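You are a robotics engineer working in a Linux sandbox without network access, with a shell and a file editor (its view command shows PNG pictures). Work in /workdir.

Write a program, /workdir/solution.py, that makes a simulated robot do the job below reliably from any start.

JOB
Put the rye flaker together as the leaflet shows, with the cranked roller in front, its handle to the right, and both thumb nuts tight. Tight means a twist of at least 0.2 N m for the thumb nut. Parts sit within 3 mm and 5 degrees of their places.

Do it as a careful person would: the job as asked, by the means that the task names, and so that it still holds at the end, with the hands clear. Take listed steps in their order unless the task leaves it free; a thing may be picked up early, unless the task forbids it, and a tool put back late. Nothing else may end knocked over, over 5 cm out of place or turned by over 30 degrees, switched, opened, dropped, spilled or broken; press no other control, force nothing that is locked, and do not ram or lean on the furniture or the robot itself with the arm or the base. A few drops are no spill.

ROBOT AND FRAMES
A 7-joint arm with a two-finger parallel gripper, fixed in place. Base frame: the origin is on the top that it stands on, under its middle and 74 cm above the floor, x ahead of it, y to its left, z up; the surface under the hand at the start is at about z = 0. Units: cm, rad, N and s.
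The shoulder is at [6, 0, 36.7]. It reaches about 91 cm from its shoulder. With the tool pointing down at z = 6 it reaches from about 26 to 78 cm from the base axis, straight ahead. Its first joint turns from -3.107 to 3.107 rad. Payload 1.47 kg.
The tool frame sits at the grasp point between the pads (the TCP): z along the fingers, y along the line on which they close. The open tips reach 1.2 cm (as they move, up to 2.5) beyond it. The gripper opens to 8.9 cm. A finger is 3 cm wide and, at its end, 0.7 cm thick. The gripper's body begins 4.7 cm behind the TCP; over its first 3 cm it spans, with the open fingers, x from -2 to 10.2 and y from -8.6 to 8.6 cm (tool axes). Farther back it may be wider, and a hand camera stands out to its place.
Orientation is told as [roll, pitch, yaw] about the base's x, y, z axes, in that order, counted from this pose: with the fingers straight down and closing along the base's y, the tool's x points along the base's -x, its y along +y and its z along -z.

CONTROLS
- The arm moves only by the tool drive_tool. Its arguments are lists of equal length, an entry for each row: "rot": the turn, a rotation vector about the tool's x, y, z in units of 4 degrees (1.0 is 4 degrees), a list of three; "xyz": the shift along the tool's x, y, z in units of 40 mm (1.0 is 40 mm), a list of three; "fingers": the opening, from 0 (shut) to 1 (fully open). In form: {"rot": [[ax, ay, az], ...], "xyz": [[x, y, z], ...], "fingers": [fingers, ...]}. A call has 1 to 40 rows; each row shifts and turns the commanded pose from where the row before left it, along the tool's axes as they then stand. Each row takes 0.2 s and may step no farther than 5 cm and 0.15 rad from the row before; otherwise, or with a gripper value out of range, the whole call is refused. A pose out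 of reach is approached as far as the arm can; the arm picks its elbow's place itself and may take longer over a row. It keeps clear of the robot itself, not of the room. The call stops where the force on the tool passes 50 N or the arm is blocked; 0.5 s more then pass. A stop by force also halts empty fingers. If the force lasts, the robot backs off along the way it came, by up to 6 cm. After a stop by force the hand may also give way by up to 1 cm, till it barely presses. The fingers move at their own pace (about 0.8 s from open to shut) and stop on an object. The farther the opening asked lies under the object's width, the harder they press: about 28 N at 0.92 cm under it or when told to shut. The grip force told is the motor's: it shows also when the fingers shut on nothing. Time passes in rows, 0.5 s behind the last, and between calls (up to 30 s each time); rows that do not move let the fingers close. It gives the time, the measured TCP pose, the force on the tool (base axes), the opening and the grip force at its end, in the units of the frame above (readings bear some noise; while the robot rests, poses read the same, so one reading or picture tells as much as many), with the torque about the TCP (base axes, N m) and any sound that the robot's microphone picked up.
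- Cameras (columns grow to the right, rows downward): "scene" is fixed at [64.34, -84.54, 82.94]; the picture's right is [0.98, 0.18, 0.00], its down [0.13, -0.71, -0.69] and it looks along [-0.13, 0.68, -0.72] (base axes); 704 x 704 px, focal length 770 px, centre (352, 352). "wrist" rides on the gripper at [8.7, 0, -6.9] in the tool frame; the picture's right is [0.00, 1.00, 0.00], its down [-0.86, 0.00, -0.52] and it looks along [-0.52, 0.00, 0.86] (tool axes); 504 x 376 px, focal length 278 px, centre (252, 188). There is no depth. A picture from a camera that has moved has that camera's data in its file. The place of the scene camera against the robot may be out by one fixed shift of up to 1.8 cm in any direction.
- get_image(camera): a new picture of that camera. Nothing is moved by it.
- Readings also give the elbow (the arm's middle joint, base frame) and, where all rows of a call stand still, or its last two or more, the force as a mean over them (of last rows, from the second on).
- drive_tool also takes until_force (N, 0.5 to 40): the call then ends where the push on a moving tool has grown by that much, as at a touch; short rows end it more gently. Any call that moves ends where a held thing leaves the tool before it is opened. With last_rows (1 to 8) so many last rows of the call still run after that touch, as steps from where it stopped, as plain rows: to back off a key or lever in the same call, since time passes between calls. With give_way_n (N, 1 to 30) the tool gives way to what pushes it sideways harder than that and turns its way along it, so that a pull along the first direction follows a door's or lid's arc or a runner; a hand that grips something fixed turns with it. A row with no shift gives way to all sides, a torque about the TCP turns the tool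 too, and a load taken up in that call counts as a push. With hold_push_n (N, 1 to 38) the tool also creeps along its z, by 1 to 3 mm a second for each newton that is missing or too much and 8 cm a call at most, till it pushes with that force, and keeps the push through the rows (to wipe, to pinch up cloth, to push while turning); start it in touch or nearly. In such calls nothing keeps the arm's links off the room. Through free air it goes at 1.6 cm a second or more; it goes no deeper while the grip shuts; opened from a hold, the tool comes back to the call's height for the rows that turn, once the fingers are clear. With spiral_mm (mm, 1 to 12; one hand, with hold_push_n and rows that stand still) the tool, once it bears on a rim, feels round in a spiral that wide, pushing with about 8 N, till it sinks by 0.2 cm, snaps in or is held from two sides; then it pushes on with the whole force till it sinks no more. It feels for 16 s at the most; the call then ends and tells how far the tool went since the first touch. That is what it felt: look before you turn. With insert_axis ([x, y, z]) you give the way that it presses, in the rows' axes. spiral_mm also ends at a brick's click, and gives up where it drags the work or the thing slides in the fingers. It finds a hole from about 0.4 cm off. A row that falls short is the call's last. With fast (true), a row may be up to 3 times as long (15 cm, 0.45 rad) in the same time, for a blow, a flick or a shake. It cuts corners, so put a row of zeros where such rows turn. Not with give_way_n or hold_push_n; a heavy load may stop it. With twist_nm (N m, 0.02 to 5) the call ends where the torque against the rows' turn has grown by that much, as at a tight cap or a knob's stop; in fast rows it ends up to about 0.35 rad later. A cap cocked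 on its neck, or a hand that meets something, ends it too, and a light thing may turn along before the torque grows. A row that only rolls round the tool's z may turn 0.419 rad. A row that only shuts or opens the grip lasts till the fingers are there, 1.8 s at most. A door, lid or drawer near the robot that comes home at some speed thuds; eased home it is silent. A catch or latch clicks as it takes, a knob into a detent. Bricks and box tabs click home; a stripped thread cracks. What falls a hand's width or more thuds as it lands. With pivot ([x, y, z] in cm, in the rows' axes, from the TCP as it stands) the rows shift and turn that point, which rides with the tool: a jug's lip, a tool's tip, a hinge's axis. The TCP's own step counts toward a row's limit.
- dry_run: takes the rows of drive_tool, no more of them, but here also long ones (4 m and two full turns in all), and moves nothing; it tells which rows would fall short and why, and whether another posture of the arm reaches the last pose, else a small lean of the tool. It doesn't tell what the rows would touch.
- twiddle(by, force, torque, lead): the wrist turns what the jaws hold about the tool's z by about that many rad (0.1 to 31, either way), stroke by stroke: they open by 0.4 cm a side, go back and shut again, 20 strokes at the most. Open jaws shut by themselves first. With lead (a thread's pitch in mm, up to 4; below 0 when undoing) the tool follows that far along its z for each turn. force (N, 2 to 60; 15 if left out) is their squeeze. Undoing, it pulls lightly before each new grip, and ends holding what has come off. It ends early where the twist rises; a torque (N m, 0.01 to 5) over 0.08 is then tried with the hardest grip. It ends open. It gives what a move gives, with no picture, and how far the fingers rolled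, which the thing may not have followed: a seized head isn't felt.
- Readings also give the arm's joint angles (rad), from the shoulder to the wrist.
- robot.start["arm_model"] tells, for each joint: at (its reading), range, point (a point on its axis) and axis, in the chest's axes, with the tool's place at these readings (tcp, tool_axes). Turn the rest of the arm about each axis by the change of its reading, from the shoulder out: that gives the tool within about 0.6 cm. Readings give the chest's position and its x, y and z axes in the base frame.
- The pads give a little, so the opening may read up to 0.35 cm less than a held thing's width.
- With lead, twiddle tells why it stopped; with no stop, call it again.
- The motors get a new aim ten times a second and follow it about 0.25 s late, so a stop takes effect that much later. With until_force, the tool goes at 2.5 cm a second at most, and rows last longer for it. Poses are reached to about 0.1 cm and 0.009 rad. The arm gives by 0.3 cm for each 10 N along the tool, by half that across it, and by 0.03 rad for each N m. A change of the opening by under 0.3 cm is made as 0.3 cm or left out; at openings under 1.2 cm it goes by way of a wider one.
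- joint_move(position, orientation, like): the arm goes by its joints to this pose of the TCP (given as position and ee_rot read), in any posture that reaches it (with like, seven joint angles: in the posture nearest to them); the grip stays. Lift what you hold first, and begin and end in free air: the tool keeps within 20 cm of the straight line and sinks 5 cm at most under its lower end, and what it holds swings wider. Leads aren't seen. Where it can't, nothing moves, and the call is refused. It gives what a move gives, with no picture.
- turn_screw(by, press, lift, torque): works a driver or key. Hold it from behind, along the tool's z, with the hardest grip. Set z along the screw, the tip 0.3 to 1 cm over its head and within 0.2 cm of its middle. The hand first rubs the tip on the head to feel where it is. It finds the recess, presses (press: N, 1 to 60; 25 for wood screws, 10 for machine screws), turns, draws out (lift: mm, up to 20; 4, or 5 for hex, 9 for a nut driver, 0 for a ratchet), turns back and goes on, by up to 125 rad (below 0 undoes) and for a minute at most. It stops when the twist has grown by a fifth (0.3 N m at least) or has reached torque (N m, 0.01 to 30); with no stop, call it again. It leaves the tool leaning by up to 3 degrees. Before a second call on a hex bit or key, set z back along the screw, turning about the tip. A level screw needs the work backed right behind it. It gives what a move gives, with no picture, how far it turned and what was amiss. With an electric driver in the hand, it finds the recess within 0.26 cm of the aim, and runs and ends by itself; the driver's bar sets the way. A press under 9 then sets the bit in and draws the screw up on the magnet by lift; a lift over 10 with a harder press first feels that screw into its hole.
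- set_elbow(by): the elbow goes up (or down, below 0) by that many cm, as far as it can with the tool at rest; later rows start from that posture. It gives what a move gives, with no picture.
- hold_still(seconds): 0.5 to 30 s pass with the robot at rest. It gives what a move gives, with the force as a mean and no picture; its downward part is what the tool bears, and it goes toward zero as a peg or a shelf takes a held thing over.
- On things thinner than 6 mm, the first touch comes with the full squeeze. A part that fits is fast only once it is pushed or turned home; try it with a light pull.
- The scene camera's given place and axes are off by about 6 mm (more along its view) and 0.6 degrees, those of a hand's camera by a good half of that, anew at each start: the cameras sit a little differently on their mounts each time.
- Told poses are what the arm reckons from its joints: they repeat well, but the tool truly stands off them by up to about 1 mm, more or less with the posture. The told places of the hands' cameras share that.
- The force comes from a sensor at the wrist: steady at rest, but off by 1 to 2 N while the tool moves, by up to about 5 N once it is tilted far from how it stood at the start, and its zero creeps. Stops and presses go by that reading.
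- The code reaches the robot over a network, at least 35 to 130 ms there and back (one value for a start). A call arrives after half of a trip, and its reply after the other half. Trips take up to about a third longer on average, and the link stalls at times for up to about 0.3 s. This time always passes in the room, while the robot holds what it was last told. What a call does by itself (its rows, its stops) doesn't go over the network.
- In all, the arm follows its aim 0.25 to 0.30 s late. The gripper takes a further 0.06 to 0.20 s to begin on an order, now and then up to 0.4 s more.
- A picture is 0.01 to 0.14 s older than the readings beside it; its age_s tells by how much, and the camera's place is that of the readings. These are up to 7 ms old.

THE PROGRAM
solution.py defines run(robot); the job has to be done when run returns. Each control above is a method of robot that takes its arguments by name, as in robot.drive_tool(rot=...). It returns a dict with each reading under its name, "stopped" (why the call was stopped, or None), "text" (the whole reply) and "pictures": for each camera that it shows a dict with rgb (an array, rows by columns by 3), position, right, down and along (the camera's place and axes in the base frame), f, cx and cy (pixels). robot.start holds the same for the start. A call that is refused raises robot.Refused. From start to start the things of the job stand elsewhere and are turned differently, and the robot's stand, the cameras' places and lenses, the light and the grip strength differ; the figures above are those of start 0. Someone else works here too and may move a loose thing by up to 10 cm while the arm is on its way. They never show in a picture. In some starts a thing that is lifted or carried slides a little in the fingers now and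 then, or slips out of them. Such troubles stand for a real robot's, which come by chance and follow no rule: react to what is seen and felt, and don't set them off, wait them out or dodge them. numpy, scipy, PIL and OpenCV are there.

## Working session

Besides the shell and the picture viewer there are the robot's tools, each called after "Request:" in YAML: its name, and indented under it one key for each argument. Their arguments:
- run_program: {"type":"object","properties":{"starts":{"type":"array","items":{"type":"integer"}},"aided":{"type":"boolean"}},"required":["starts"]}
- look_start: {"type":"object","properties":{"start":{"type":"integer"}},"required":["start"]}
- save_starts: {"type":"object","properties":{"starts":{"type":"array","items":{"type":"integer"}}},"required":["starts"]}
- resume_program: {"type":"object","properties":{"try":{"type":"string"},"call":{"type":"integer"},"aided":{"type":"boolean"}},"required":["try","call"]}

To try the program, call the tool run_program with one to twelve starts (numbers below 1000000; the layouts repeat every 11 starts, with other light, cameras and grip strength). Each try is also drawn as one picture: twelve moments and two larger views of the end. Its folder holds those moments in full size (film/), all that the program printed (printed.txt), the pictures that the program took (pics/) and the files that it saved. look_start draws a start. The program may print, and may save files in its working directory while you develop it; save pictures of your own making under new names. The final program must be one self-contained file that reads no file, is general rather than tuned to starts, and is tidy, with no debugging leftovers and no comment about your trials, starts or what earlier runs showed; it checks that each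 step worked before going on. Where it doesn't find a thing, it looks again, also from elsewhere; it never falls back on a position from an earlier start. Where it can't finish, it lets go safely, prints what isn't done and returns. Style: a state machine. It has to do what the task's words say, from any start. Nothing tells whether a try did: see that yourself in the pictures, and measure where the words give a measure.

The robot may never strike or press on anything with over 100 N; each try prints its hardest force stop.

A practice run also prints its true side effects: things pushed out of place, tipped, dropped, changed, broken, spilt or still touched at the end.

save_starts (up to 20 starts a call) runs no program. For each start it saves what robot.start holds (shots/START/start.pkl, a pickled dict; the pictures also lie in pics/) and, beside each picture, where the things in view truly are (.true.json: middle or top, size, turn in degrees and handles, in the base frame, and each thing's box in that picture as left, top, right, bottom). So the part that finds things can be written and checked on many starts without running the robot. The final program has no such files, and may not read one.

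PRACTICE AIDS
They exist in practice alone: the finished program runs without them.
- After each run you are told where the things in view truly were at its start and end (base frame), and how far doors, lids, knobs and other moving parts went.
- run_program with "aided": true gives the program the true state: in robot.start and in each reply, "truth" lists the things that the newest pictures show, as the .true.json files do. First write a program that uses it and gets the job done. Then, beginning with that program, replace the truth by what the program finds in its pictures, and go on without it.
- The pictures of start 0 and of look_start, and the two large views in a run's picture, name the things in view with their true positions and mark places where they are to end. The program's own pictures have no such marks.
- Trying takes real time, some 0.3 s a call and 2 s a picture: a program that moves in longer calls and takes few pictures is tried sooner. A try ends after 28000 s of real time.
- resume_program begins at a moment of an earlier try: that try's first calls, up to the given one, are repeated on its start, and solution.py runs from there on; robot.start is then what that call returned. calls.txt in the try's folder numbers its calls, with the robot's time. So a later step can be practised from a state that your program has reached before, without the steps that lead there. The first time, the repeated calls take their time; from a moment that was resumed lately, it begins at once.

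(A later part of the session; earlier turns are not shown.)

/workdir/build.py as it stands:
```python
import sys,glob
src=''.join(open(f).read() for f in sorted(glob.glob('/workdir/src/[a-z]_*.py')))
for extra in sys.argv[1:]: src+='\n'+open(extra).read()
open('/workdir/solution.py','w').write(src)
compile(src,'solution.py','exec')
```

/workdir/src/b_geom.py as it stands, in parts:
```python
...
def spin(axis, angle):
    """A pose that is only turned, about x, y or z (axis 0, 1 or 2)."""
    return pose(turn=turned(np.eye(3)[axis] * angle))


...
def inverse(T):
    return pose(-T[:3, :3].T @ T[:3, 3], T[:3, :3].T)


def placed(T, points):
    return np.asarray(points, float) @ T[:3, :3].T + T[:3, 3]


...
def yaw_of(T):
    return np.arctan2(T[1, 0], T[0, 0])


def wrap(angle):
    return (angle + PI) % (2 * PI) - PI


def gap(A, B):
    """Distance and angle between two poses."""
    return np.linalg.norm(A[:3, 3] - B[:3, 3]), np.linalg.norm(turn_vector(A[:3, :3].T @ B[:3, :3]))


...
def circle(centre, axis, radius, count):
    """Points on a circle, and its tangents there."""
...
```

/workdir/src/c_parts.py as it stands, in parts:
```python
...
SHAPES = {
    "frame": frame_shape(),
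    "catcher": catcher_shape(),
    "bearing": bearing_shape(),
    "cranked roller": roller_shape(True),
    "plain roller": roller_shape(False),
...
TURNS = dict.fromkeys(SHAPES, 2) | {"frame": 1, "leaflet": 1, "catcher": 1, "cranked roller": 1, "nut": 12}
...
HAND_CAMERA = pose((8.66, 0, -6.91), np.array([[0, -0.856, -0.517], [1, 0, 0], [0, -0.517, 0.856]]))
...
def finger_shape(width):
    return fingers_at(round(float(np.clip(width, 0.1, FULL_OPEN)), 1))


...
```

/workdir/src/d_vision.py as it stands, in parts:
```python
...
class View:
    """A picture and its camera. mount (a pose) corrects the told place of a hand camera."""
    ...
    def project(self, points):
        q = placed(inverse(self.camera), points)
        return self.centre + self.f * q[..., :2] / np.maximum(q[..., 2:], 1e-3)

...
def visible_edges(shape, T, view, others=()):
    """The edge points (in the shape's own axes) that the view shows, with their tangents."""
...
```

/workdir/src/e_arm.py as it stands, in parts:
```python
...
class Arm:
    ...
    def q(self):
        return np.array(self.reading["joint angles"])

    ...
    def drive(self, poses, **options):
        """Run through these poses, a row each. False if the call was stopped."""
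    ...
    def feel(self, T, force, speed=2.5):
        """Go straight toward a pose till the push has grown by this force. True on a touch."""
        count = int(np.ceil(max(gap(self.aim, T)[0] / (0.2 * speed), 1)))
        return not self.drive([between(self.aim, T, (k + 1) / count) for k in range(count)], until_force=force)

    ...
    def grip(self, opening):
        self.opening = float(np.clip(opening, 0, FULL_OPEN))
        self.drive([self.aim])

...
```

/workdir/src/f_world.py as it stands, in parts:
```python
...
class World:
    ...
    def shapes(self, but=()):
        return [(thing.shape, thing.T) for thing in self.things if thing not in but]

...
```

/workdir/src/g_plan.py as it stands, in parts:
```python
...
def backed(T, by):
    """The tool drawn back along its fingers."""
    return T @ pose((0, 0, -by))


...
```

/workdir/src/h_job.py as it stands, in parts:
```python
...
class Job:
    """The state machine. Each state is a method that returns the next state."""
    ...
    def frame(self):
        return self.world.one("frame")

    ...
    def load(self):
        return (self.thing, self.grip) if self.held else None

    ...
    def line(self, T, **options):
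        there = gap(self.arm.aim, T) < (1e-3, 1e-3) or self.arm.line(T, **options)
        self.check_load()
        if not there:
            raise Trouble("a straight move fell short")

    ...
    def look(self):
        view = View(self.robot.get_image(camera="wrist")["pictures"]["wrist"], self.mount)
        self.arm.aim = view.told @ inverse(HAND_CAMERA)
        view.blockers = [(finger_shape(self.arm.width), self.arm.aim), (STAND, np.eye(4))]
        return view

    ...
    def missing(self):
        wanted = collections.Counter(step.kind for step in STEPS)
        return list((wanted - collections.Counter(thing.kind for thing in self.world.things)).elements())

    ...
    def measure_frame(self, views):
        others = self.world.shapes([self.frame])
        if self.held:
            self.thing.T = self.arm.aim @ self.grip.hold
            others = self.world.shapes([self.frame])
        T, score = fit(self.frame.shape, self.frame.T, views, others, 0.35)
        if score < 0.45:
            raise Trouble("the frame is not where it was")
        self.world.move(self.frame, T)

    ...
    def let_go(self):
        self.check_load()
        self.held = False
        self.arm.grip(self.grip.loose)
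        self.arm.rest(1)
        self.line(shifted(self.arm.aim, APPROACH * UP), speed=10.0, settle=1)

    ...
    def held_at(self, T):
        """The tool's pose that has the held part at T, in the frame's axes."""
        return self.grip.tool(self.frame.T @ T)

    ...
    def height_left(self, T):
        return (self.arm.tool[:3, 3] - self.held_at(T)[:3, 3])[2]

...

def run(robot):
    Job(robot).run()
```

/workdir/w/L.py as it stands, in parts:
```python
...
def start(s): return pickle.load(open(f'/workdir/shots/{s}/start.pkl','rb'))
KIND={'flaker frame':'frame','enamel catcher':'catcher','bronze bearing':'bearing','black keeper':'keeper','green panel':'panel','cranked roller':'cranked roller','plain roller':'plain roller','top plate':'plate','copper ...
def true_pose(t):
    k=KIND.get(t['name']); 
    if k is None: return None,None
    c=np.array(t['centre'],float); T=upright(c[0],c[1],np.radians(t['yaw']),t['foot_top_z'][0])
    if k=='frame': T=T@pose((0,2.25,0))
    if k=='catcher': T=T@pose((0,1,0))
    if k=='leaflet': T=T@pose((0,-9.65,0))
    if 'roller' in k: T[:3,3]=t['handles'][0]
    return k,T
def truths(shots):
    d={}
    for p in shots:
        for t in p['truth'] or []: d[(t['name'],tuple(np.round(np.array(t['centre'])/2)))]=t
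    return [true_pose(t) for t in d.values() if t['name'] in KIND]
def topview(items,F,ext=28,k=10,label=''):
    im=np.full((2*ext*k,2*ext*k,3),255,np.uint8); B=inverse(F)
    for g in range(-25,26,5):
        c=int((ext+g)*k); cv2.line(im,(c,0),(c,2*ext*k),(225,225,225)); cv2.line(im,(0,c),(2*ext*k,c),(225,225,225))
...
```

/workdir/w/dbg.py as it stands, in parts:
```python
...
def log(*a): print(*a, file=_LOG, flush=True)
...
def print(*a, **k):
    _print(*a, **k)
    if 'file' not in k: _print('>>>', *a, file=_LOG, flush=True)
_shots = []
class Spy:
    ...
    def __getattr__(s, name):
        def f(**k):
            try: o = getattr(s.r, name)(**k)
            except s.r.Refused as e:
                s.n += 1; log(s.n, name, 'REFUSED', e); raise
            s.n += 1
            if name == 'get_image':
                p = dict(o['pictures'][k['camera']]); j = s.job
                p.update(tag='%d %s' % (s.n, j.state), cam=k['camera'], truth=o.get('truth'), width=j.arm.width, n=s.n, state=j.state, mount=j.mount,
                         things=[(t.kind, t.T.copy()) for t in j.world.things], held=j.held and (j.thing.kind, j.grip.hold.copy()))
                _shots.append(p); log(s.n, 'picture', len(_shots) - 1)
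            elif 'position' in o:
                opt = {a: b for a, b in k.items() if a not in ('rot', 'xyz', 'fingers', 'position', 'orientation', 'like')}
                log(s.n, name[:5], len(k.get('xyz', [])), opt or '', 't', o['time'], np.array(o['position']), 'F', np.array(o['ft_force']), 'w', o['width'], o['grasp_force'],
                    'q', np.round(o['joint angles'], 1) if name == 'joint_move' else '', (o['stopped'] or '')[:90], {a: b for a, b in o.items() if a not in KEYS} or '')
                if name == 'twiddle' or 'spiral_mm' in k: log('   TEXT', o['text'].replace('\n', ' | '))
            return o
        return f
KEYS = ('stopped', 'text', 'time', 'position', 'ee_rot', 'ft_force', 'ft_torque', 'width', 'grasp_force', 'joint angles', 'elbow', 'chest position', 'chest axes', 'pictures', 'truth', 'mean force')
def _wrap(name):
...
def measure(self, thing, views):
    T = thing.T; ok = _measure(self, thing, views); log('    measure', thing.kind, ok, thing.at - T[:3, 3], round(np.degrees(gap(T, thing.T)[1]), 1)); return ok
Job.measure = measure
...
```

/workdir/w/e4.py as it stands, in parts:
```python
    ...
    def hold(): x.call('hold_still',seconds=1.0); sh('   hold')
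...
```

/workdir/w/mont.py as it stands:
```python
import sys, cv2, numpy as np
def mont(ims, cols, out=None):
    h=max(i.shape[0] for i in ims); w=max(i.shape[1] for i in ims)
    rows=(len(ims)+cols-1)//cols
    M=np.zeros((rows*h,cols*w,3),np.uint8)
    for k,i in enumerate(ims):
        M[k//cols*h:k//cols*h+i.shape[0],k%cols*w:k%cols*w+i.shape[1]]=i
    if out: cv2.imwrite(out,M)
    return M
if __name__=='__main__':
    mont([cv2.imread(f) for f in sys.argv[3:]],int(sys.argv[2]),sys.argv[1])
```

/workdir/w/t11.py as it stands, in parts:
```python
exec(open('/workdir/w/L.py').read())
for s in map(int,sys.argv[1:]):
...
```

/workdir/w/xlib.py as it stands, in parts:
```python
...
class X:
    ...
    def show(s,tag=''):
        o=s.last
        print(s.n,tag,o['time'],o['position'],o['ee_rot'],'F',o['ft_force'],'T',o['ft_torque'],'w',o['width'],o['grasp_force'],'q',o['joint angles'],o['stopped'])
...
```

```bash
cd /workdir && cut -c1-220 runs/008_start0/log.txt | grep -v "drive 1 " | awk 'NR<8 || NR>95'; cat w/vw.py; cat w/dims.py | sed -n '/def draw/,/def fitdims/p'
```

```text
== survey None None
2 drive 3  t 2.1 [38.94 29.93 35.99] F [ 0.1  0.  -0.3] w 8.88 0.1 q   {"joints allow a turn about the tool's z of": [5.411, -0.524]}
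5 joint 0  t 7.2 [36.15 25.39 35.34] F [ 0.4  0.2 -0.4] w 8.88 0.0 q [ 0.7 -0.3  0.   2.3  0.   1.1 -0. ]  
6 picture 0
8 joint 0  t 9.9 [45.43 -0.03 35.3 ] F [ 0.1  0.7 -0.3] w 8.88 0.0 q [ 0.  -0.3 -0.   2.3 -0.   1.1  0. ]  
9 picture 1
11 joint 0  t 13.2 [ 36.16 -25.4   35.35] F [-0.1  0.1 -0.2] w 8.88 0.2 q [-0.7 -0.3 -0.   2.3 -0.   1.1  0. ]  
115 picture 34
117 joint 0  t 185.7 [38.86 41.48 36.3 ] F [-0.3  0.5 -0.9] w 8.88 0.0 q [ 0.8 -0.1  0.1  2.2  0.   0.6 -0. ]  
118 picture 35
120 joint 0  t 188.0 [52.52 25.24 36.22] F [-0.5  0.7 -0.9] w 8.88 0.1 q [ 0.6 -0.1 -0.1  2.2 -0.   0.6 -0. ]  
121 picture 36
123 joint 0  t 190.5 [58.64  5.18 36.23] F [-0.5  0.8 -0.8] w 8.88 0.0 q [ 0.1 -0.1 -0.   2.2  0.   0.6 -0. ]  
124 picture 37
    among holder 0.73 [45.64  2.78 -0.02]
   cpu 38.1
    leaflet [64.35  0.51] -44 | frame [ 48.92 -13.67] -48 | rest [ 71.29 -17.77] 136 | cranked roller [ 68.68 -20.51] -43 | plain roller [ 73.97 -14.88] 136 | plate [ 61.93 -39.14] 43 | catcher [21.73 -6.64] -130 | hoppe
== choose None None
== plan catcher None
   cpu 6.1
    grip pitch -10 w 5.6 cost 0.92 park True at [21.73 -6.64 -0.01]
== reach catcher catcher
127 joint 0  t 208.1 [24.41 -8.87 10.01] F [-0.1 -0.1  0.1] w 7.6 0.1 q [-0.4 -0.2 -0.   3.   0.1  0.4  0.2]  
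128 picture 38
    among catcher 0.61 [21.6  -6.52 -0.02]
    measure catcher True [-0.13  0.12 -0.01] 0.1
== take catcher catcher
129 drive 2  t 210.5 [23.79 -8.28  7.47] F [ 0.1  0.2 -0.1] w 7.6 0.1 q   {"joints allow a turn about the tool's z of": [2.967, -3.142]}
130 drive 9 {'until_force': 5.0} t 213.7 [23.12 -7.81  3.05] F [ 0.2 -0.4  0.3] w 7.6 0.1 q   {"joints allow a turn about the tool's z of": [3.665, -4.189]}
132 drive 2  t 215.8 [23.12 -7.8   3.05] F [0.6 0.3 0. ] w 5.6 27.6 q   {"joints allow a turn about the tool's z of": [3.665, -4.189]}
133 drive 4  t 217.3 [23.08 -7.84  7.01] F [ 0.5 -0.1 -1.1] w 5.6 28.1 q   {"joints allow a turn about the tool's z of": [2.967, -3.142]}
== park catcher catcher
134 drive 2  t 221.4 [25.36 -8.87 10.  ] F [ 0.5 -0.2 -1.4] w 5.6 28.1 q   {"joints allow a turn about the tool's z of": [2.967, -3.316]}
135 joint 0  t 223.7 [ 28.68 -31.9    8.07] F [ 0.2  0.  -1.3] w 5.6 28.1 q [-1.   0.4  0.   2.4  0.1  0.6  0.2]  
136 picture 39
    fit catcher score 0.61 d [-0.09  0.02  0.04] r [-0.07  0.07 -0.15]
    fit catcher score 0.60 d [-0.06  0.01  0.03] r [-0.1   0.12 -0.24]
137 drive 2  t 225.6 [ 28.72 -32.22   4.04] F [ 0.2  0.1 -1.2] w 5.6 28.1 q   {"joints allow a turn about the tool's z of": [3.491, -4.014]}
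138 drive 6 {'until_force': 3.0} t 227.4 [ 28.72 -32.21   3.04] F [ 0.4 -0.2  0. ] w 5.6 28.1 q  stopped in row 6: the force on the tool changed by as much as was asked; the commanded pos {"joints allow a turn about the 
141 drive 7  t 231.3 [ 28.71 -32.29   9.99] F [ 0.5 -0.1 -0.2] w 6.52 0.0 q   {"joints allow a turn about the tool's z of": [3.491, -4.014]}
   cpu 3.3
== plan catcher catcher
    grip pitch 0 w 5.6 cost 0.18 park False at [ 27.99 -30.     0.  ]
== reach catcher catcher
144 joint 0  t 236.7 [ 26.74 -26.37   9.85] F [0.3 0.3 0. ] w 7.65 0.0 q [-0.9  0.1 -0.   2.7  0.   0.3  0.3]  
145 picture 40
    measure catcher True [ 0.18 -0.5  -0.01] 0.2
== take catcher catcher
146 drive 2  t 238.0 [ 27.03 -26.92   7.38] F [0.3 0.3 0. ] w 7.65 0.1 q   {"joints allow a turn about the tool's z of": [3.665, -4.189]}
147 drive 9 {'until_force': 5.0} t 240.4 [ 27.02 -26.9    2.87] F [ 0.4  0.1 -0.2] w 7.65 0.1 q   {"joints allow a turn about the tool's z of": [3.665, -4.363]}
149 drive 2  t 242.5 [ 27.01 -26.89   2.87] F [ 0.5 -0.1  0.5] w 5.6 28.1 q   {"joints allow a turn about the tool's z of": [3.665, -4.363]}
150 drive 4  t 243.9 [ 26.96 -26.86   6.84] F [ 0.2 -0.1 -1.3] w 5.6 27.9 q   {"joints allow a turn about the tool's z of": [3.665, -4.189]}
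== carry catcher catcher
152 joint 0  t 247.5 [ 37.2  -24.06  20.71] F [ 0.5 -0.2 -1.3] w 5.6 27.5 q [-0.8 -0.1  0.1  2.5  0.   0.7 -1.4]  
153 drive 3  t 248.7 [ 37.15 -24.07  17.66] F [-0.2  0.2 -1. ] w 5.6 28.0 q   {"joints allow a turn about the tool's z of": [4.363, -1.571]}
== align catcher catcher
154 picture 41
    fit catcher score 0.57 d [-0.04  0.02 -0.01] r [-0.09 -0.33 -0.16]
    fit catcher score 0.53 d [-0.18  0.01 -0.03] r [-0.24  1.45  0.01]
    fit frame score 0.00 d [0. 0. 0.] r [0. 0. 0.]
>>> trouble: the frame is not where it was
== recover catcher catcher
== give_up catcher catcher
>>> not done: catcher, bearing, bearing, cranked roller, plain roller, keeper, keeper, panel, panel, plate, nut, nut, hopper
import pickle,cv2,sys,numpy as np
sys.path.insert(0,'/workdir/w')
from mont import mont
def load(run): 
    import glob
    return pickle.load(open(glob.glob(('/workdir/runs/%sshots.pkl' if run.endswith('/') else '/workdir/runs/%s*/shots.pkl')%run)[0],'rb'))
def bgr(s): return np.ascontiguousarray(s['rgb'][:,:,::-1])
def proj(s,P):
    d=np.asarray(P,float)-s['position']; z=d@s['along']
    return np.stack([s['cx']+s['f']*(d@s['right'])/z,s['cy']+s['f']*(d@s['down'])/z],-1)
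def crop(s,c,half,k,gain=1.0):
    u,v=proj(s,c); u=int(u-half); v=int(v-half)
    M=np.array([[k,0,-k*u+(k-1)/2],[0,k,-k*v+(k-1)/2]],float)
    im=cv2.warpAffine(bgr(s),M,(int(2*half*k),int(2*half*k)),flags=cv2.INTER_CUBIC)
    if gain!=1: im=(255*(im/255.)**(1/gain)).astype(np.uint8)
    cv2.putText(im,s['tag'],(3,14),0,0.5,(0,255,255))
    return im
def rect(s,c,yaw,z,ext,k=40,gain=1.2,grid=True):
    xs=np.arange(ext[0],ext[1],1/k); ys=np.arange(ext[3],ext[2],-1/k)
    X,Y=np.meshgrid(xs,ys); cs,sn=np.cos(yaw),np.sin(yaw)
    P=np.stack([c[0]+cs*X-sn*Y,c[1]+sn*X+cs*Y,np.full_like(X,z)],-1)
    uv=proj(s,P).astype(np.float32)-0.5
    im=cv2.remap(bgr(s),uv[...,0],uv[...,1],cv2.INTER_CUBIC)
    im=(255*(im/255.)**(1/gain)).astype(np.uint8)
    if grid:
        for x in range(int(np.ceil(ext[0])),int(ext[1])+1):
            for y in range(int(np.ceil(ext[2])),int(ext[3])+1):
                cv2.drawMarker(im,(int((x-ext[0])*k),int((ext[3]-y)*k)),(0,0,255) if x%5==0 and y%5==0 else (255,255,0),cv2.MARKER_CROSS,5)
    return im
def draw(view,items,c,half,k,gain=1.2,others=()):
    u,v=view.project(np.array(c,float)); u=int(u-half); v=int(v-half)
    M=np.array([[k,0,-k*u],[0,k,-k*v]],float)
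    im=cv2.warpAffine(np.ascontiguousarray(view.rgb[:,:,::-1]),M,(int(2*half*k),int(2*half*k)),flags=cv2.INTER_CUBIC)
    im=(255*(im/255.)**(1/gain)).astype(np.uint8)
    for shape,T in items:
        p,t=visible_edges(shape,T,view,[o for o in items if o[1] is not T]+list(others))
        for a in (view.project(placed(T,p))-[u,v])*k: cv2.circle(im,(int(a[0]*8),int(a[1]*8)),8,(255,0,255),-1,cv2.LINE_AA,3)
    return im
def fitdims(build,D,free,T,views,reaches=(5,4,3,3,2,2),calibrate=False,play=ON_TABLE,others=()):
```

```bash
cd /workdir && sed -i "s/'mean force')/'mean force', \"joints allow a turn about the tool's z of\")/" w/dbg.py && cat > w/show.py <<'E'
exec(open('/workdir/w/L.py').read())
# show.py run idx[,idx..] [k] [raw]
sh=load(sys.argv[1]+'/'); ims=[]
k=float(sys.argv[3]) if len(sys.argv)>3 else 1.5
for i in map(int,sys.argv[2].split(',')):
    p=sh[i]; v=View(p,p['mount'] if p['cam']=='wrist' else None)
    tool=v.told@inverse(HAND_CAMERA); v.blockers=[(finger_shape(p['width']),tool)] if p['cam']=='wrist' else []
    items=[(SHAPES[a],T) for a,T in p['things']]
    if p['held']:
        H=tool@p['held'][1]; c=[j for j,(a,T) in enumerate(p['things']) if a==p['held'][0]]
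        j=p.get('held_index',c[0]); items[j]=(items[j][0],H)
    im=cv2.resize(np.ascontiguousarray(v.rgb[:,:,::-1]),None,fx=k,fy=k,interpolation=cv2.INTER_CUBIC)
    if 'raw' not in sys.argv:
      for shape,T in items:
        P,_=visible_edges(shape,T,v,[o for o in items if o[1] is not T])
        for a in (v.project(placed(T,P))+.5)*k-.5: cv2.circle(im,(int(a[0]*8),int(a[1]*8)),6,(255,0,255),-1,cv2.LINE_AA,3)
    cv2.putText(im,'%d: %s'%(i,p['tag']),(3,14),0,.5,(0,255,255)); ims.append(im)
n=2 if k>1.1 else 3
while len(ims)%n and len(ims)>n: ims.append(ims[0]*0)
cv2.imwrite('/workdir/w/a.png',np.vstack([np.hstack(ims[i:i+n]) for i in range(0,len(ims),n)]))
E
python3 w/show.py 008_start0 38,39,40,41; grep -n "among\|mount\|missing\|cpu" runs/008_start0/log.txt | cut -c1-700
```

```text
51:    among frame 0.77 [ 48.73 -13.81   0.02]
52:   cpu 10.7
68:    mount [ 0.09  0.01 -0.07] [ 0.21 -0.26 -0.18]
70:    among rest 0.74 [ 71.29 -17.77   0.01]
71:    among holder 0.51 [45.26  2.4  -0.  ]
72:    among plate 0.85 [ 61.93 -39.14  -0.03]
73:    among catcher 0.79 [21.73 -6.64 -0.01]
74:    among hopper 0.78 [ 76.56 -44.56   0.  ]
75:    among bearing 0.78 [55.88  4.74 -0.01]
76:    among bearing 0.87 [38.31 -6.59  0.  ]
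77:    among keeper 0.92 [36.54 22.61 -0.01]
78:    among keeper 0.81 [46.98 12.78 -0.01]
79:    among nut 0.80 [ 60.13 -24.71  -0.01]
80:    among nut 0.85 [ 50.29 -29.35  -0.01]
104:    among holder 0.51 [45.26  2.4  -0.  ]
145:    among holder 0.73 [45.64  2.78 -0.02]
146:   cpu 38.1
147:    leaflet [64.35  0.51] -44 | frame [ 48.92 -13.67] -48 | rest [ 71.29 -17.77] 136 | cranked roller [ 68.68 -20.51] -43 | plain roller [ 73.97 -14.88] 136 | plate [ 61.93 -39.14] 43 | catcher [21.73 -6.64] -130 | hopper [ 76.56 -44.56] 138 | bearing [55.88  4.74] 33 | bearing [38.31 -6.59] 151 | keeper [36.54 22.61] 119 | keeper [46.98 12.78] 56 | nut [ 60.13 -24.71] 39 | nut [ 50.29 -29.35] 6 | holder [45.64  2.78] 137 | panel [43.79  0.71] 137 | panel [47.52  4.77] 137 missing []
150:   cpu 6.1
157:    among catcher 0.61 [21.6  -6.52 -0.02]
176:   cpu 3.3
```

View /workdir/w/a.png

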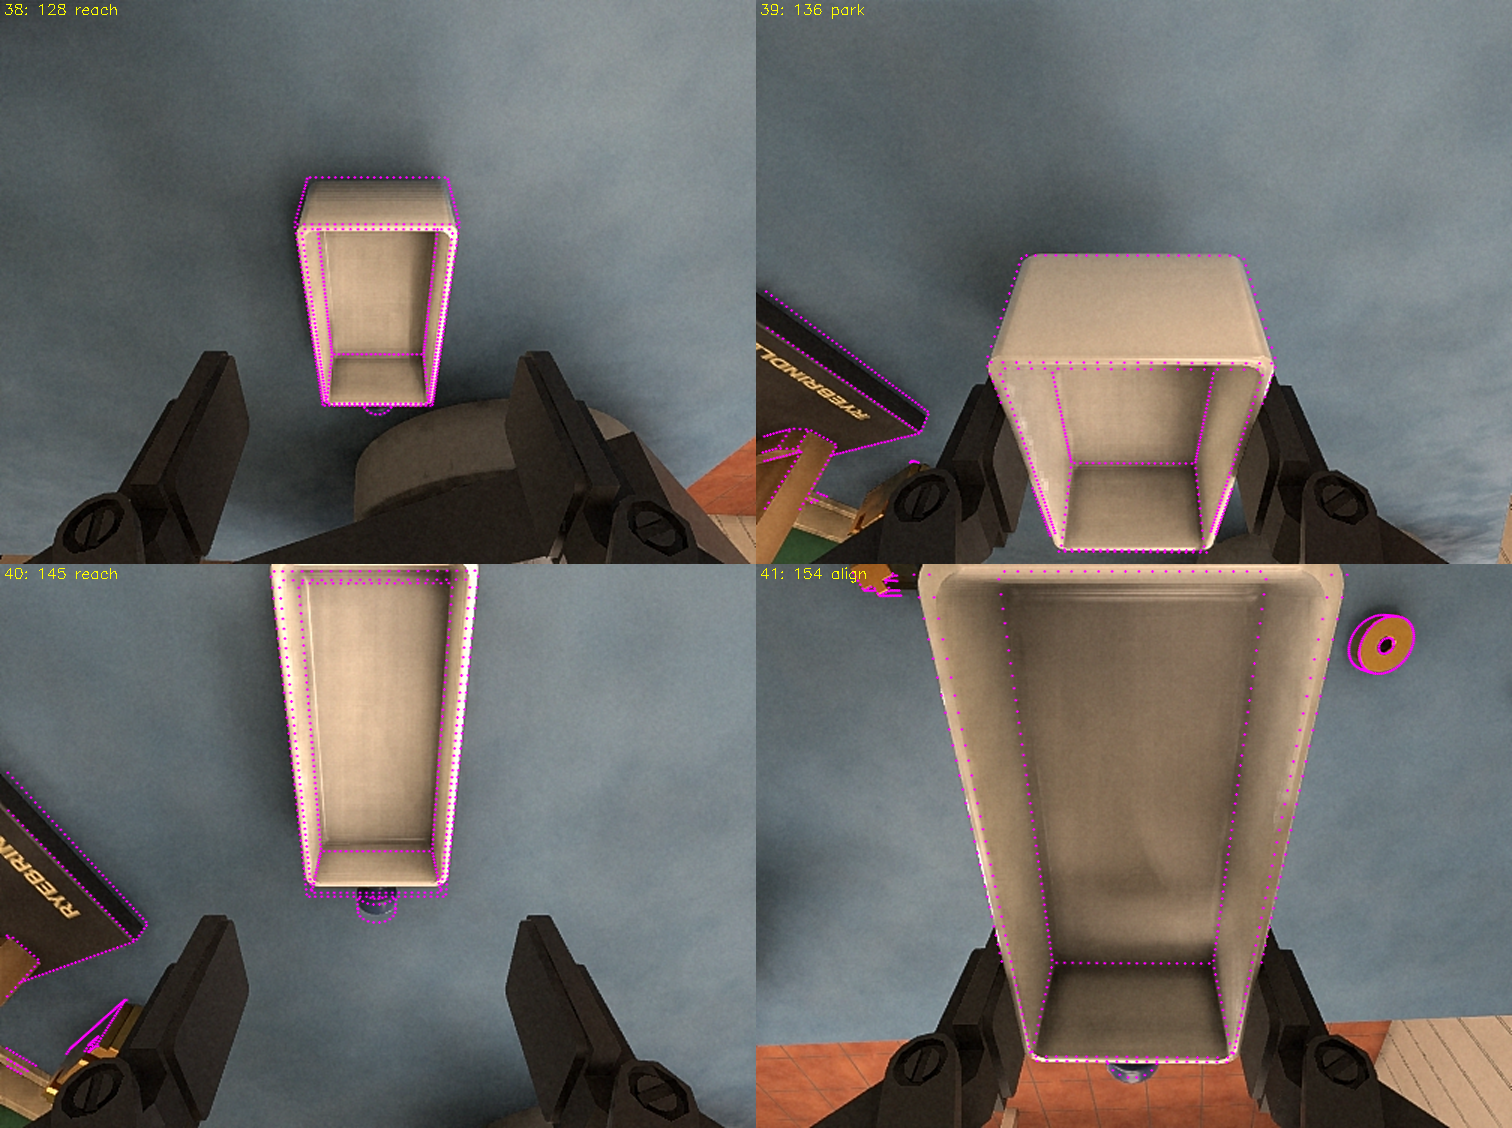

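```bash
cd /workdir && python3 - <<'E'
import re
s=open('src/h_job.py').read()
s=s.replace('''        others = self.world.shapes([self.frame])
        if self.held:
            self.thing.T = self.arm.aim @ self.grip.hold
            others = self.world.shapes([self.frame])
        T, score''','''        others = self.world.shapes([self.frame])
        if sum(len(visible_edges(self.frame.shape, self.frame.T, view, others)[0]) for view in views) < 250:
            return
        T, score''')
open('src/h_job.py','w').write(s)
s=open('w/dbg.py').read()
s=s.replace("held=j.held and (j.thing.kind, j.grip.hold.copy()))","held=j.held and (j.thing.kind, j.grip.hold.copy()), held_index=j.held and j.world.things.index(j.thing))")
s=s.replace("def run(robot):",'''KIND={'flaker frame':'frame','enamel catcher':'catcher','bronze bearing':'bearing','black keeper':'keeper','green panel':'panel','cranked roller':'cranked roller','plain roller':'plain roller','top plate':'plate','copper hopper':'hopper','thumb nut':'nut','panel holder':'holder','roller rest':'rest','leaflet':'leaflet'}
def err(thing):
    if not _shots or not _shots[-1]['truth']: return ''
    c = [t for t in _shots[-1]['truth'] if KIND.get(t['name']) == thing.kind]
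    if not c: return ''
    mid = placed(thing.T, thing.shape.middle)
    t = min(c, key=lambda t: np.linalg.norm(mid - t['centre']))
    n = TURNS[thing.kind]
    return 'ERR %s %.1f' % (thing.T[:3, :3].T @ (mid - t['centre']), np.degrees(wrap((yaw_of(thing.T) - np.radians(t['yaw'])) * n) / n))
_mh = Job.measure_hold
def measure_hold(self, *a, **k):
    r = _mh(self, *a, **k); log('    hold', err(self.thing)); return r
Job.measure_hold = measure_hold
_mf = Job.measure_frame
def measure_frame(self, *a, **k):
    r = _mf(self, *a, **k); log('    frame', self.frame.at, round(np.degrees(yaw_of(self.frame.T)), 2), err(self.frame)); return r
Job.measure_frame = measure_frame
def run(robot):''')
s=s.replace("round(np.degrees(gap(T, thing.T)[1]), 1)); return ok","round(np.degrees(gap(T, thing.T)[1]), 1), err(thing)); return ok")
open('w/dbg.py','w').write(s)
E
python3 build.py w/dbg.py; python3 - <<'E'
exec(open('/workdir/w/L.py').read())
sh=load('008_start0/')
for i in (38,39,40,41):
    print([ (t['centre'],t['yaw']) for t in sh[i]['truth'] if 'catch' in t['name']], [placed(T,SHAPES[k].middle) for k,T in sh[i]['things'] if k=='catcher'])
print(sh[41]['truth'][0])
E
```

```text
[([20.9, -5.9, 1.7], -131.0)] [array([20.97, -5.99,  1.69])]
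[([27.8, -29.2, 6.7], -162.0)] [array([20.84, -5.87,  1.68])]
[([27.8, -29.4, 1.7], -162.0)] [array([ 27.67, -29.05,   1.7 ])]
[([39.2, -22.3, 16.5], -49.0)] [array([ 27.85, -29.55,   1.69])]
{'name': 'flaker frame', 'centre': [47.2, -15.1, 6.9], 'size': [12.0, 18.5, 13.8], 'yaw': -49.0, 'tilt': 0, 'foot_top_z': [0.0, 13.8]}
```

Request:
run_program:
  starts: [0]
  aided: true

```text
start 0: the program ran to its end; ended at 185 s after 114 calls; force stops 0; side effects: none; picture: runs/009_start0/film.png
truly, at the start (base frame, cm): flaker frame middle [47.2, -15.1, 6.9], turned -49.0 degrees; enamel catcher middle [20.9, -5.9, 1.7], turned -131.0 degrees; bronze bearing middle [38.3, -6.5, 1.5], turned 151.0 degrees; black keeper middle [36.5, 22.7, 1.3], turned -60.0 degrees; green panel middle [43.8, 0.8, 3.3], turned -43.0 degrees; bronze bearing middle [55.8, 4.8, 1.5], turned 35.0 degrees; black keeper middle [46.9, 12.9, 1.3], turned -124.0 degrees; green panel middle [47.6, 4.9, 3.3], turned -43.0 degrees; cranked roller middle [70.9, -22.4, 5.4], turned -43.0 degrees; plain roller middle [74.0, -14.8, 7.8], turned -43.0 degrees; top plate middle [61.9, -38.9, 1.1], turned 44.0 degrees; copper hopper middle [76.5, -44.4, 3.6], turned -41.0 degrees; thumb nut middle [50.2, -29.2, 0.8], turned -90.0 degrees; thumb nut middle [60.1, -24.7, 0.8], turned -52.0 degrees; cereal bowl middle [31.4, 47.0, 3.4], turned -45.0 degrees
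truly, at the end (base frame, cm): flaker frame middle [47.2, -15.1, 6.9], turned -49.0 degrees; enamel catcher middle [48.1, -14.2, 3.1], turned -49.0 degrees; bronze bearing middle [38.3, -6.5, 1.5], turned 151.0 degrees; black keeper middle [36.5, 22.7, 1.3], turned -60.0 degrees; green panel middle [43.8, 0.8, 3.3], turned -43.0 degrees; bronze bearing middle [56.2, -0.4, 1.5], turned 34.0 degrees; black keeper middle [46.9, 12.9, 1.3], turned -124.0 degrees; green panel middle [47.6, 4.9, 3.3], turned -43.0 degrees; cranked roller middle [70.9, -22.4, 5.4], turned -43.0 degrees; plain roller middle [74.0, -14.8, 7.8], turned -43.0 degrees; top plate middle [61.9, -38.9, 1.1], turned 44.0 degrees; copper hopper middle [76.5, -44.4, 3.6], turned -41.0 degrees; thumb nut middle [50.2, -29.2, 0.8], turned -90.0 degrees; thumb nut middle [60.1, -24.7, 0.8], turned -52.0 degrees; panel holder middle [45.7, 2.9, 1.1], turned -43.0 degrees; leaflet middle [71.3, 7.7, 13.3], turned -45.0 degrees
catcher: 0.11 cm and 0.3 degrees off its seat, score 0.68
trouble: the fingers met something on the way to the bearing
not done: bearing, bearing, cranked roller, plain roller, keeper, keeper, panel, panel, plate, nut, nut, hopper
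```

```bash
cd /workdir && cat > w/lg.sh <<'E'
#!/bin/bash
# lg.sh run from-pattern
sed -n "/$2/,\$p" /workdir/runs/$1/log.txt | grep -v "^[0-9]* drive 1  " | sed 's/stopped in row/stop r/; s/the force on the tool changed by as much as was asked.*/force/; s/until_force/uf/; s/ q  / /' | cut -c1-${3:-170}
E
chmod +x w/lg.sh; w/lg.sh 009_start0 "== carry"; python3 w/show.py 009_start0 -4,-3,-2,-1
```

```text
== carry catcher catcher
90 joint 0  t 146.5 [ 37.16 -24.    20.69] F [ 0.3  0.1 -1.5] w 5.6 27.3 q [-0.7 -0.1  0.1  2.5  0.   0.7 -1.4]  
91 drive 3  t 147.6 [ 37.14 -24.03  17.69] F [ 0.2  0.1 -1.3] w 5.6 27.2  
== align catcher catcher
92 picture 22
    fit catcher score 0.57 d [ 0.01 -0.02 -0.08] r [-0.05  0.24 -0.26]
    fit catcher score 0.50 d [-0.08 -0.02 -0.08] r [ 0.01  1.31 -0.17]
    hold ERR [ 0.04 -0.25  0.01] -0.3
    frame [ 48.9  -13.66   0.02] -48.7 ERR [ 0.04 -0.01  0.02] 0.3
93 drive 14  t 151.2 [ 37.13 -23.91   6.07] F [-0.1  0.1 -1.4] w 5.6 27.5  
94 picture 23
    fit catcher score 0.61 d [0.14 0.   0.  ] r [-0.04  0.12 -0.04]
    fit catcher score 0.58 d [ 0.2   0.   -0.01] r [-0.   -0.17 -0.14]
    hold ERR [ 0.06 -0.15 -0.01] 0.1
    frame [ 48.9  -13.66   0.02] -48.7 ERR [ 0.04 -0.01  0.02] 0.3
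95 drive 3  t 152.5 [ 37.05 -24.06   5.75] F [ 0.1 -0.2 -1.4] w 5.6 27.7  
== slide catcher catcher
96 drive 7 {'uf': 3.0} t 154.7 [ 37.03 -24.11   4.16] F [ 0.5  0.  -1.3] w 5.6 28.0 stop r 7: force
97 drive 12 {'uf': 7.0} t 157.7 [ 41.39 -20.2    4.25] F [ 0.2 -0.2 -1.3] w 5.6 28.0  
100 drive 7  t 161.3 [ 41.47 -20.18  11.26] F [ 0.1  0.1 -0.4] w 6.56 0.0  
== push catcher catcher
102 drive 2  t 164.2 [ 41.5  -20.15  14.22] F [ 0.3  0.4 -0.4] w 2.76 0.1  
103 joint 0  t 165.9 [ 38.15 -23.16  11.43] F [ 0.   0.5 -0.7] w 2.76 0.1 q [-0.8  0.2  0.1  2.5  0.7  0.5 -2.1]  
104 drive 6  t 167.7 [ 38.19 -23.1    5.43] F [-0.2  0.4 -0.5] w 2.76 0.1  
105 drive 17 {'uf': 4.0} t 172.1 [ 42.95 -18.85   5.48] F [-0.9 -0.1 -0.8] w 2.76 0.0 stop r 17: force
106 drive 8  t 174.3 [ 40.22 -21.32  13.59] F [-0.2  0.6 -1. ] w 2.76 0.1  
== check catcher catcher
107 picture 24
    fit frame score 0.87 d [ 0.02 -0.03  0.  ] r [ 0.02 -0.01  0.02]
    frame [ 48.89 -13.69   0.02] -48.68 ERR [ 0.06 -0.04  0.02] 0.3
    fit catcher score 0.68 d [-0.06  0.03 -0.08] r [-0.25 -0.09  0.15]
>>> catcher: 0.11 cm and 0.3 degrees off its seat, score 0.68
== choose catcher catcher
== plan bearing catcher
    grip pitch 10 w 1.6 cost 0.52 park False at [55.81  4.7  -0.01]
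== reach bearing bearing
109 drive 3  t 178.1 [ 40.23 -21.26  19.57] F [ 0.   0.6 -1.2] w 3.56 0.0  
110 joint 0  t 180.0 [56.66  3.49 16.37] F [ 0.4  0.3 -0.3] w 3.56 0.1 q [-0.   0.4  0.1  2.   0.2  0.8 -2.3]  
111 drive 4  t 181.4 [56.66  3.54 10.4 ] F [ 0.   0.  -0.2] w 3.56 0.2  
112 picture 25
    measure bearing True [-0.03  0.03 -0.  ] 0.3 ERR [-0.05 -0.04 -0.01] -0.4
== take bearing bearing
113 drive 2  t 182.6 [56.37  3.91  7.89] F [-0.1 -0.1  0.2] w 3.56 0.0  
114 drive 9 {'uf': 5.0} t 184.5 [56.16  4.28  5.71] F [ 0.1  0.1 -0.3] w 3.56 0.1 stop r 7: force
>>> trouble: the fingers met something on the way to the bearing
== recover bearing bearing
== give_up bearing bearing
>>> not done: bearing, bearing, cranked roller, plain roller, keeper, keeper, panel, panel, plate, nut, nut, hopper
```

View /workdir/w/a.png

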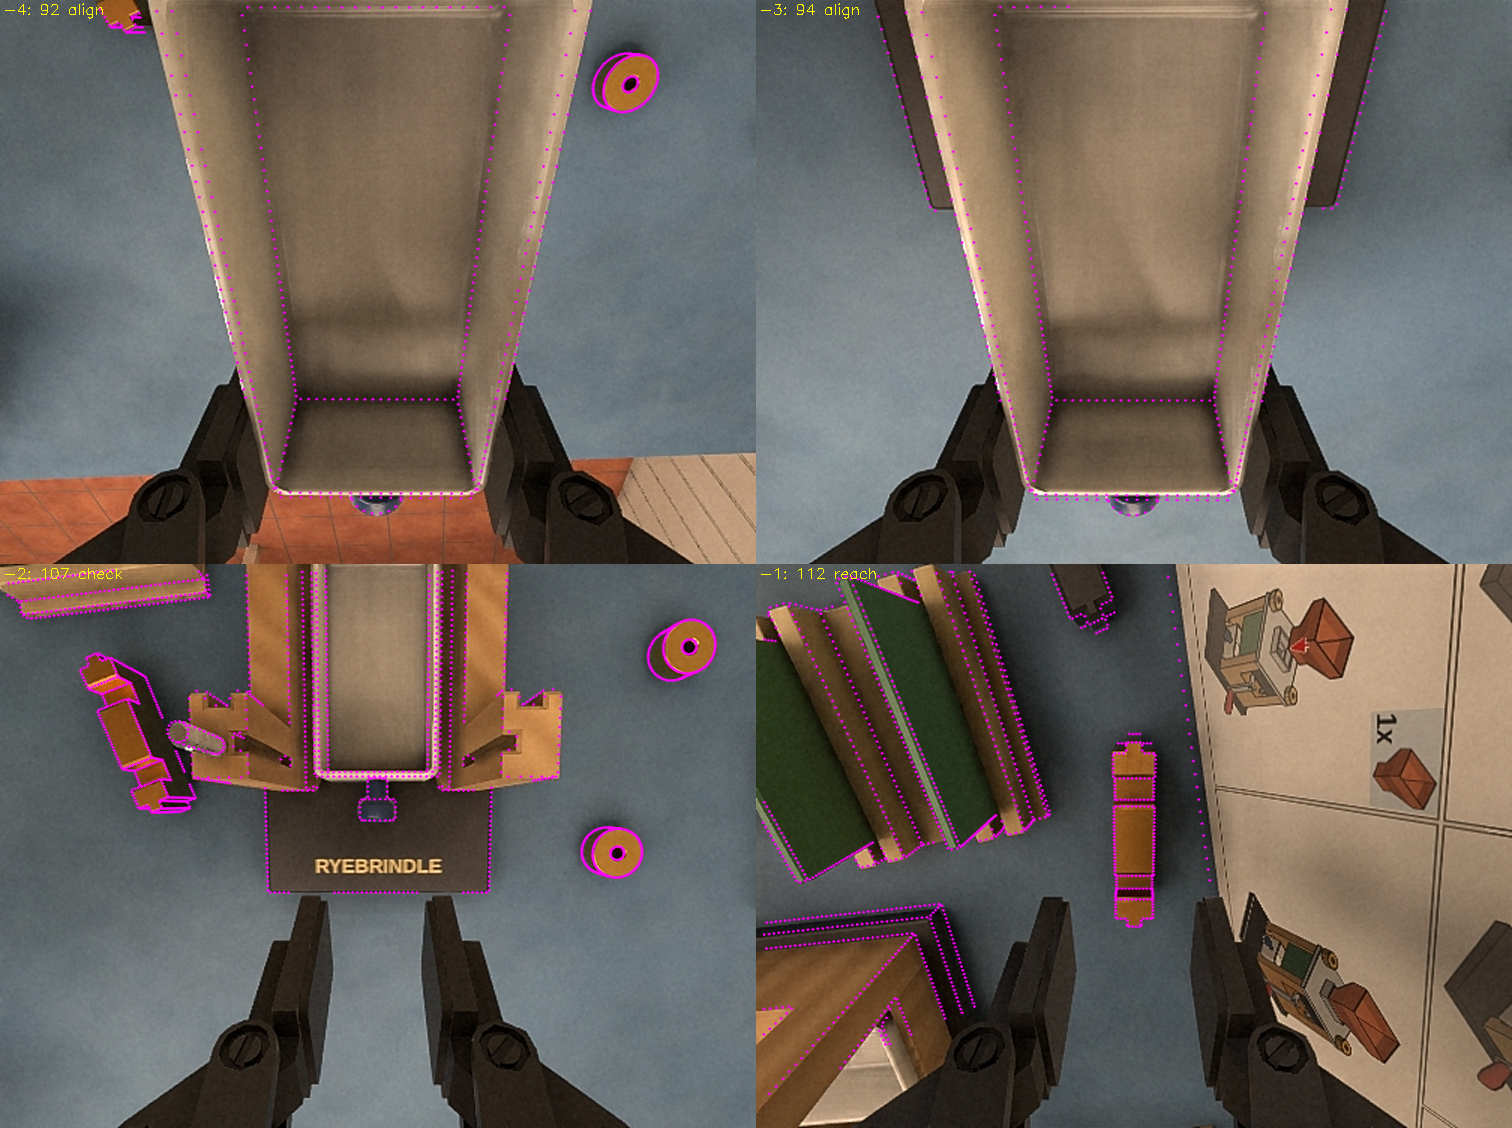

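```bash
cd /workdir && cat > w/e6.py <<'E'
def recover(self):
    self.failures[self.step] += 1
    if self.failures[self.step] > 2 or self.held: return self.give_up
    self.arm.grip(self.grip.opening)
    self.arm.line(backed(self.arm.aim, 4.0))
    if self.missing(): return self.give_up
    return self.plan
Job.recover = recover
def screw(self):
    arm, seat = self.arm, self.path[-1]
    arm.feel(self.held_at(seat), 3.0, speed=1.0)
    log("nut touched", self.height_left(seat), arm.q)
    arm.drive([arm.aim]*4, hold_push_n=4.0)
    log(" pushed", self.height_left(seat))
    if not any(s.kind == 'nut' for s in self.seated):
        for k in range(2):
            arm.aim = arm.tool
            arm.drive([arm.aim @ spin(2, 0.2*(i+1)) for i in range(6)], hold_push_n=4.0, twist_nm=0.1)
            log(" turned", self.height_left(seat), arm.reading['ft_torque'], arm.q[6])
        self.look()
    for k in range(6):
        arm.reading = self.robot.twiddle(by=12.0, force=20, torque=0.35, lead=1.0)
        arm.aim = arm.tool
        log(" twiddled", self.height_left(seat), arm.q[6])
        self.look()
        if arm.reading['stopped'] or 'rose' in arm.reading['text'] or self.height_left(seat) < -0.3: break
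    self.thing.T, self.thing.carrier = self.frame.T @ self.path[-1], self.frame
    self.held = False
    arm.opening = arm.width
    self.let_go()
    return self.check
Job.screw = screw
_wrap('screw'); _wrap('recover')
E
python3 build.py w/dbg.py w/e6.py
```

```text
(no output)
```

Request:
run_program:
  starts: [0,3]
  aided: true

```text
start 0: the program ran to its end; ended at 201 s after 126 calls; force stops 0; side effects: gk flaker bearing1 is still touched; picture: runs/010_start0/film.png
truly, at the start (base frame, cm): flaker frame middle [47.2, -15.1, 6.9], turned -49.0 degrees; enamel catcher middle [20.9, -5.9, 1.7], turned -131.0 degrees; bronze bearing middle [38.3, -6.5, 1.5], turned 151.0 degrees; black keeper middle [36.5, 22.7, 1.3], turned -60.0 degrees; green panel middle [43.8, 0.8, 3.3], turned -43.0 degrees; bronze bearing middle [55.8, 4.8, 1.5], turned 35.0 degrees; black keeper middle [46.9, 12.9, 1.3], turned -124.0 degrees; green panel middle [47.6, 4.9, 3.3], turned -43.0 degrees; cranked roller middle [70.9, -22.4, 5.4], turned -43.0 degrees; plain roller middle [74.0, -14.8, 7.8], turned -43.0 degrees; top plate middle [61.9, -38.9, 1.1], turned 44.0 degrees; copper hopper middle [76.5, -44.4, 3.6], turned -41.0 degrees; thumb nut middle [50.2, -29.2, 0.8], turned -90.0 degrees; thumb nut middle [60.1, -24.7, 0.8], turned -52.0 degrees; cereal bowl middle [31.4, 47.0, 3.4], turned -45.0 degrees
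truly, at the end (base frame, cm): flaker frame middle [47.2, -15.1, 6.9], turned -49.0 degrees; enamel catcher middle [48.1, -14.2, 3.1], turned -49.0 degrees; bronze bearing middle [38.3, -6.5, 1.5], turned 151.0 degrees; green panel middle [43.8, 0.8, 3.3], turned -43.0 degrees; bronze bearing middle [46.1, -10.2, 12.9], turned -49.0 degrees; black keeper middle [46.9, 12.9, 1.3], turned -124.0 degrees; green panel middle [47.6, 4.9, 3.3], turned -43.0 degrees; cranked roller middle [70.9, -22.4, 5.4], turned -43.0 degrees; plain roller middle [74.0, -14.8, 7.8], turned -43.0 degrees; top plate middle [61.9, -38.9, 1.1], turned 44.0 degrees; copper hopper middle [76.5, -44.4, 3.6], turned -41.0 degrees; thumb nut middle [50.2, -29.2, 0.8], turned -90.0 degrees; thumb nut middle [60.1, -24.7, 0.8], turned -52.0 degrees; panel holder middle [45.7, 2.9, 1.1], turned -43.0 degrees; roller rest middle [71.3, -17.6, 4.0], turned -43.0 degrees; leaflet middle [71.3, 7.7, 13.3], turned -45.0 degrees
catcher: 0.10 cm and 0.4 degrees off its seat, score 0.66
trouble: the bearing stopped 5.28 cm over its seat
not done: bearing, bearing, cranked roller, plain roller, keeper, keeper, panel, panel, plate, nut, nut, hopper

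start 3: the program ran to its end; ended at 200 s after 116 calls; force stops 0; side effects: gk flaker bearing0 is still touched; picture: runs/010_start3/film.png
truly, at the start (base frame, cm): flaker frame middle [37.1, 32.2, 6.9], turned -106.0 degrees; enamel catcher middle [47.4, 64.5, 1.7], turned -14.0 degrees; bronze bearing middle [43.2, 17.4, 1.5], turned 72.0 degrees; black keeper middle [37.5, 71.9, 1.3], turned -21.0 degrees; green panel middle [24.4, 47.8, 3.3], turned -95.0 degrees; bronze bearing middle [18.6, 34.4, 1.5], turned 12.0 degrees; black keeper middle [18.8, 63.3, 1.3], turned 142.0 degrees; green panel middle [29.9, 47.2, 3.3], turned -95.0 degrees; cranked roller middle [37.9, 1.9, 5.4], turned -96.0 degrees; plain roller middle [45.8, 4.0, 7.8], turned -96.0 degrees; top plate middle [23.5, 4.8, 1.1], turned -16.0 degrees; copper hopper middle [25.0, -10.9, 3.6], turned -97.0 degrees; thumb nut middle [9.3, 31.0, 0.8], turned 142.0 degrees; thumb nut middle [28.2, 19.5, 0.8], turned 123.0 degrees; panel holder middle [27.2, 47.5, 1.1], turned -95.0 degrees; leaflet middle [60.9, 30.0, 13.3], turned -90.0 degrees
truly, at the end (base frame, cm): flaker frame middle [37.1, 32.2, 6.9], turned -106.0 degrees; enamel catcher middle [38.3, 31.9, 3.1], turned -106.0 degrees; bronze bearing middle [40.6, 35.7, 12.9], turned -106.0 degrees; black keeper middle [37.5, 71.9, 1.3], turned -21.0 degrees; green panel middle [24.4, 47.8, 3.3], turned -95.0 degrees; bronze bearing middle [18.6, 34.4, 1.5], turned 12.0 degrees; black keeper middle [18.8, 63.3, 1.3], turned 142.0 degrees; green panel middle [29.9, 47.2, 3.3], turned -95.0 degrees; cranked roller middle [37.9, 1.9, 5.4], turned -96.0 degrees; plain roller middle [45.8, 4.0, 7.8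], turned -96.0 degrees; top plate middle [23.5, 4.8, 1.1], turned -16.0 degrees; copper hopper middle [25.0, -10.9, 3.6], turned -97.0 degrees; thumb nut middle [9.3, 31.0, 0.8], turned 142.0 degrees; thumb nut middle [28.2, 19.5, 0.8], turned 123.0 degrees; leaflet middle [60.9, 30.0, 13.3], turned -90.0 degrees; panel holder middle [27.2, 47.5, 1.1], turned -95.0 degrees
catcher: 0.08 cm and 0.5 degrees off its seat, score 0.73
trouble: the bearing stopped 5.28 cm over its seat
not done: bearing, bearing, cranked roller, plain roller, keeper, keeper, panel, panel, plate, nut, nut, hopper
```

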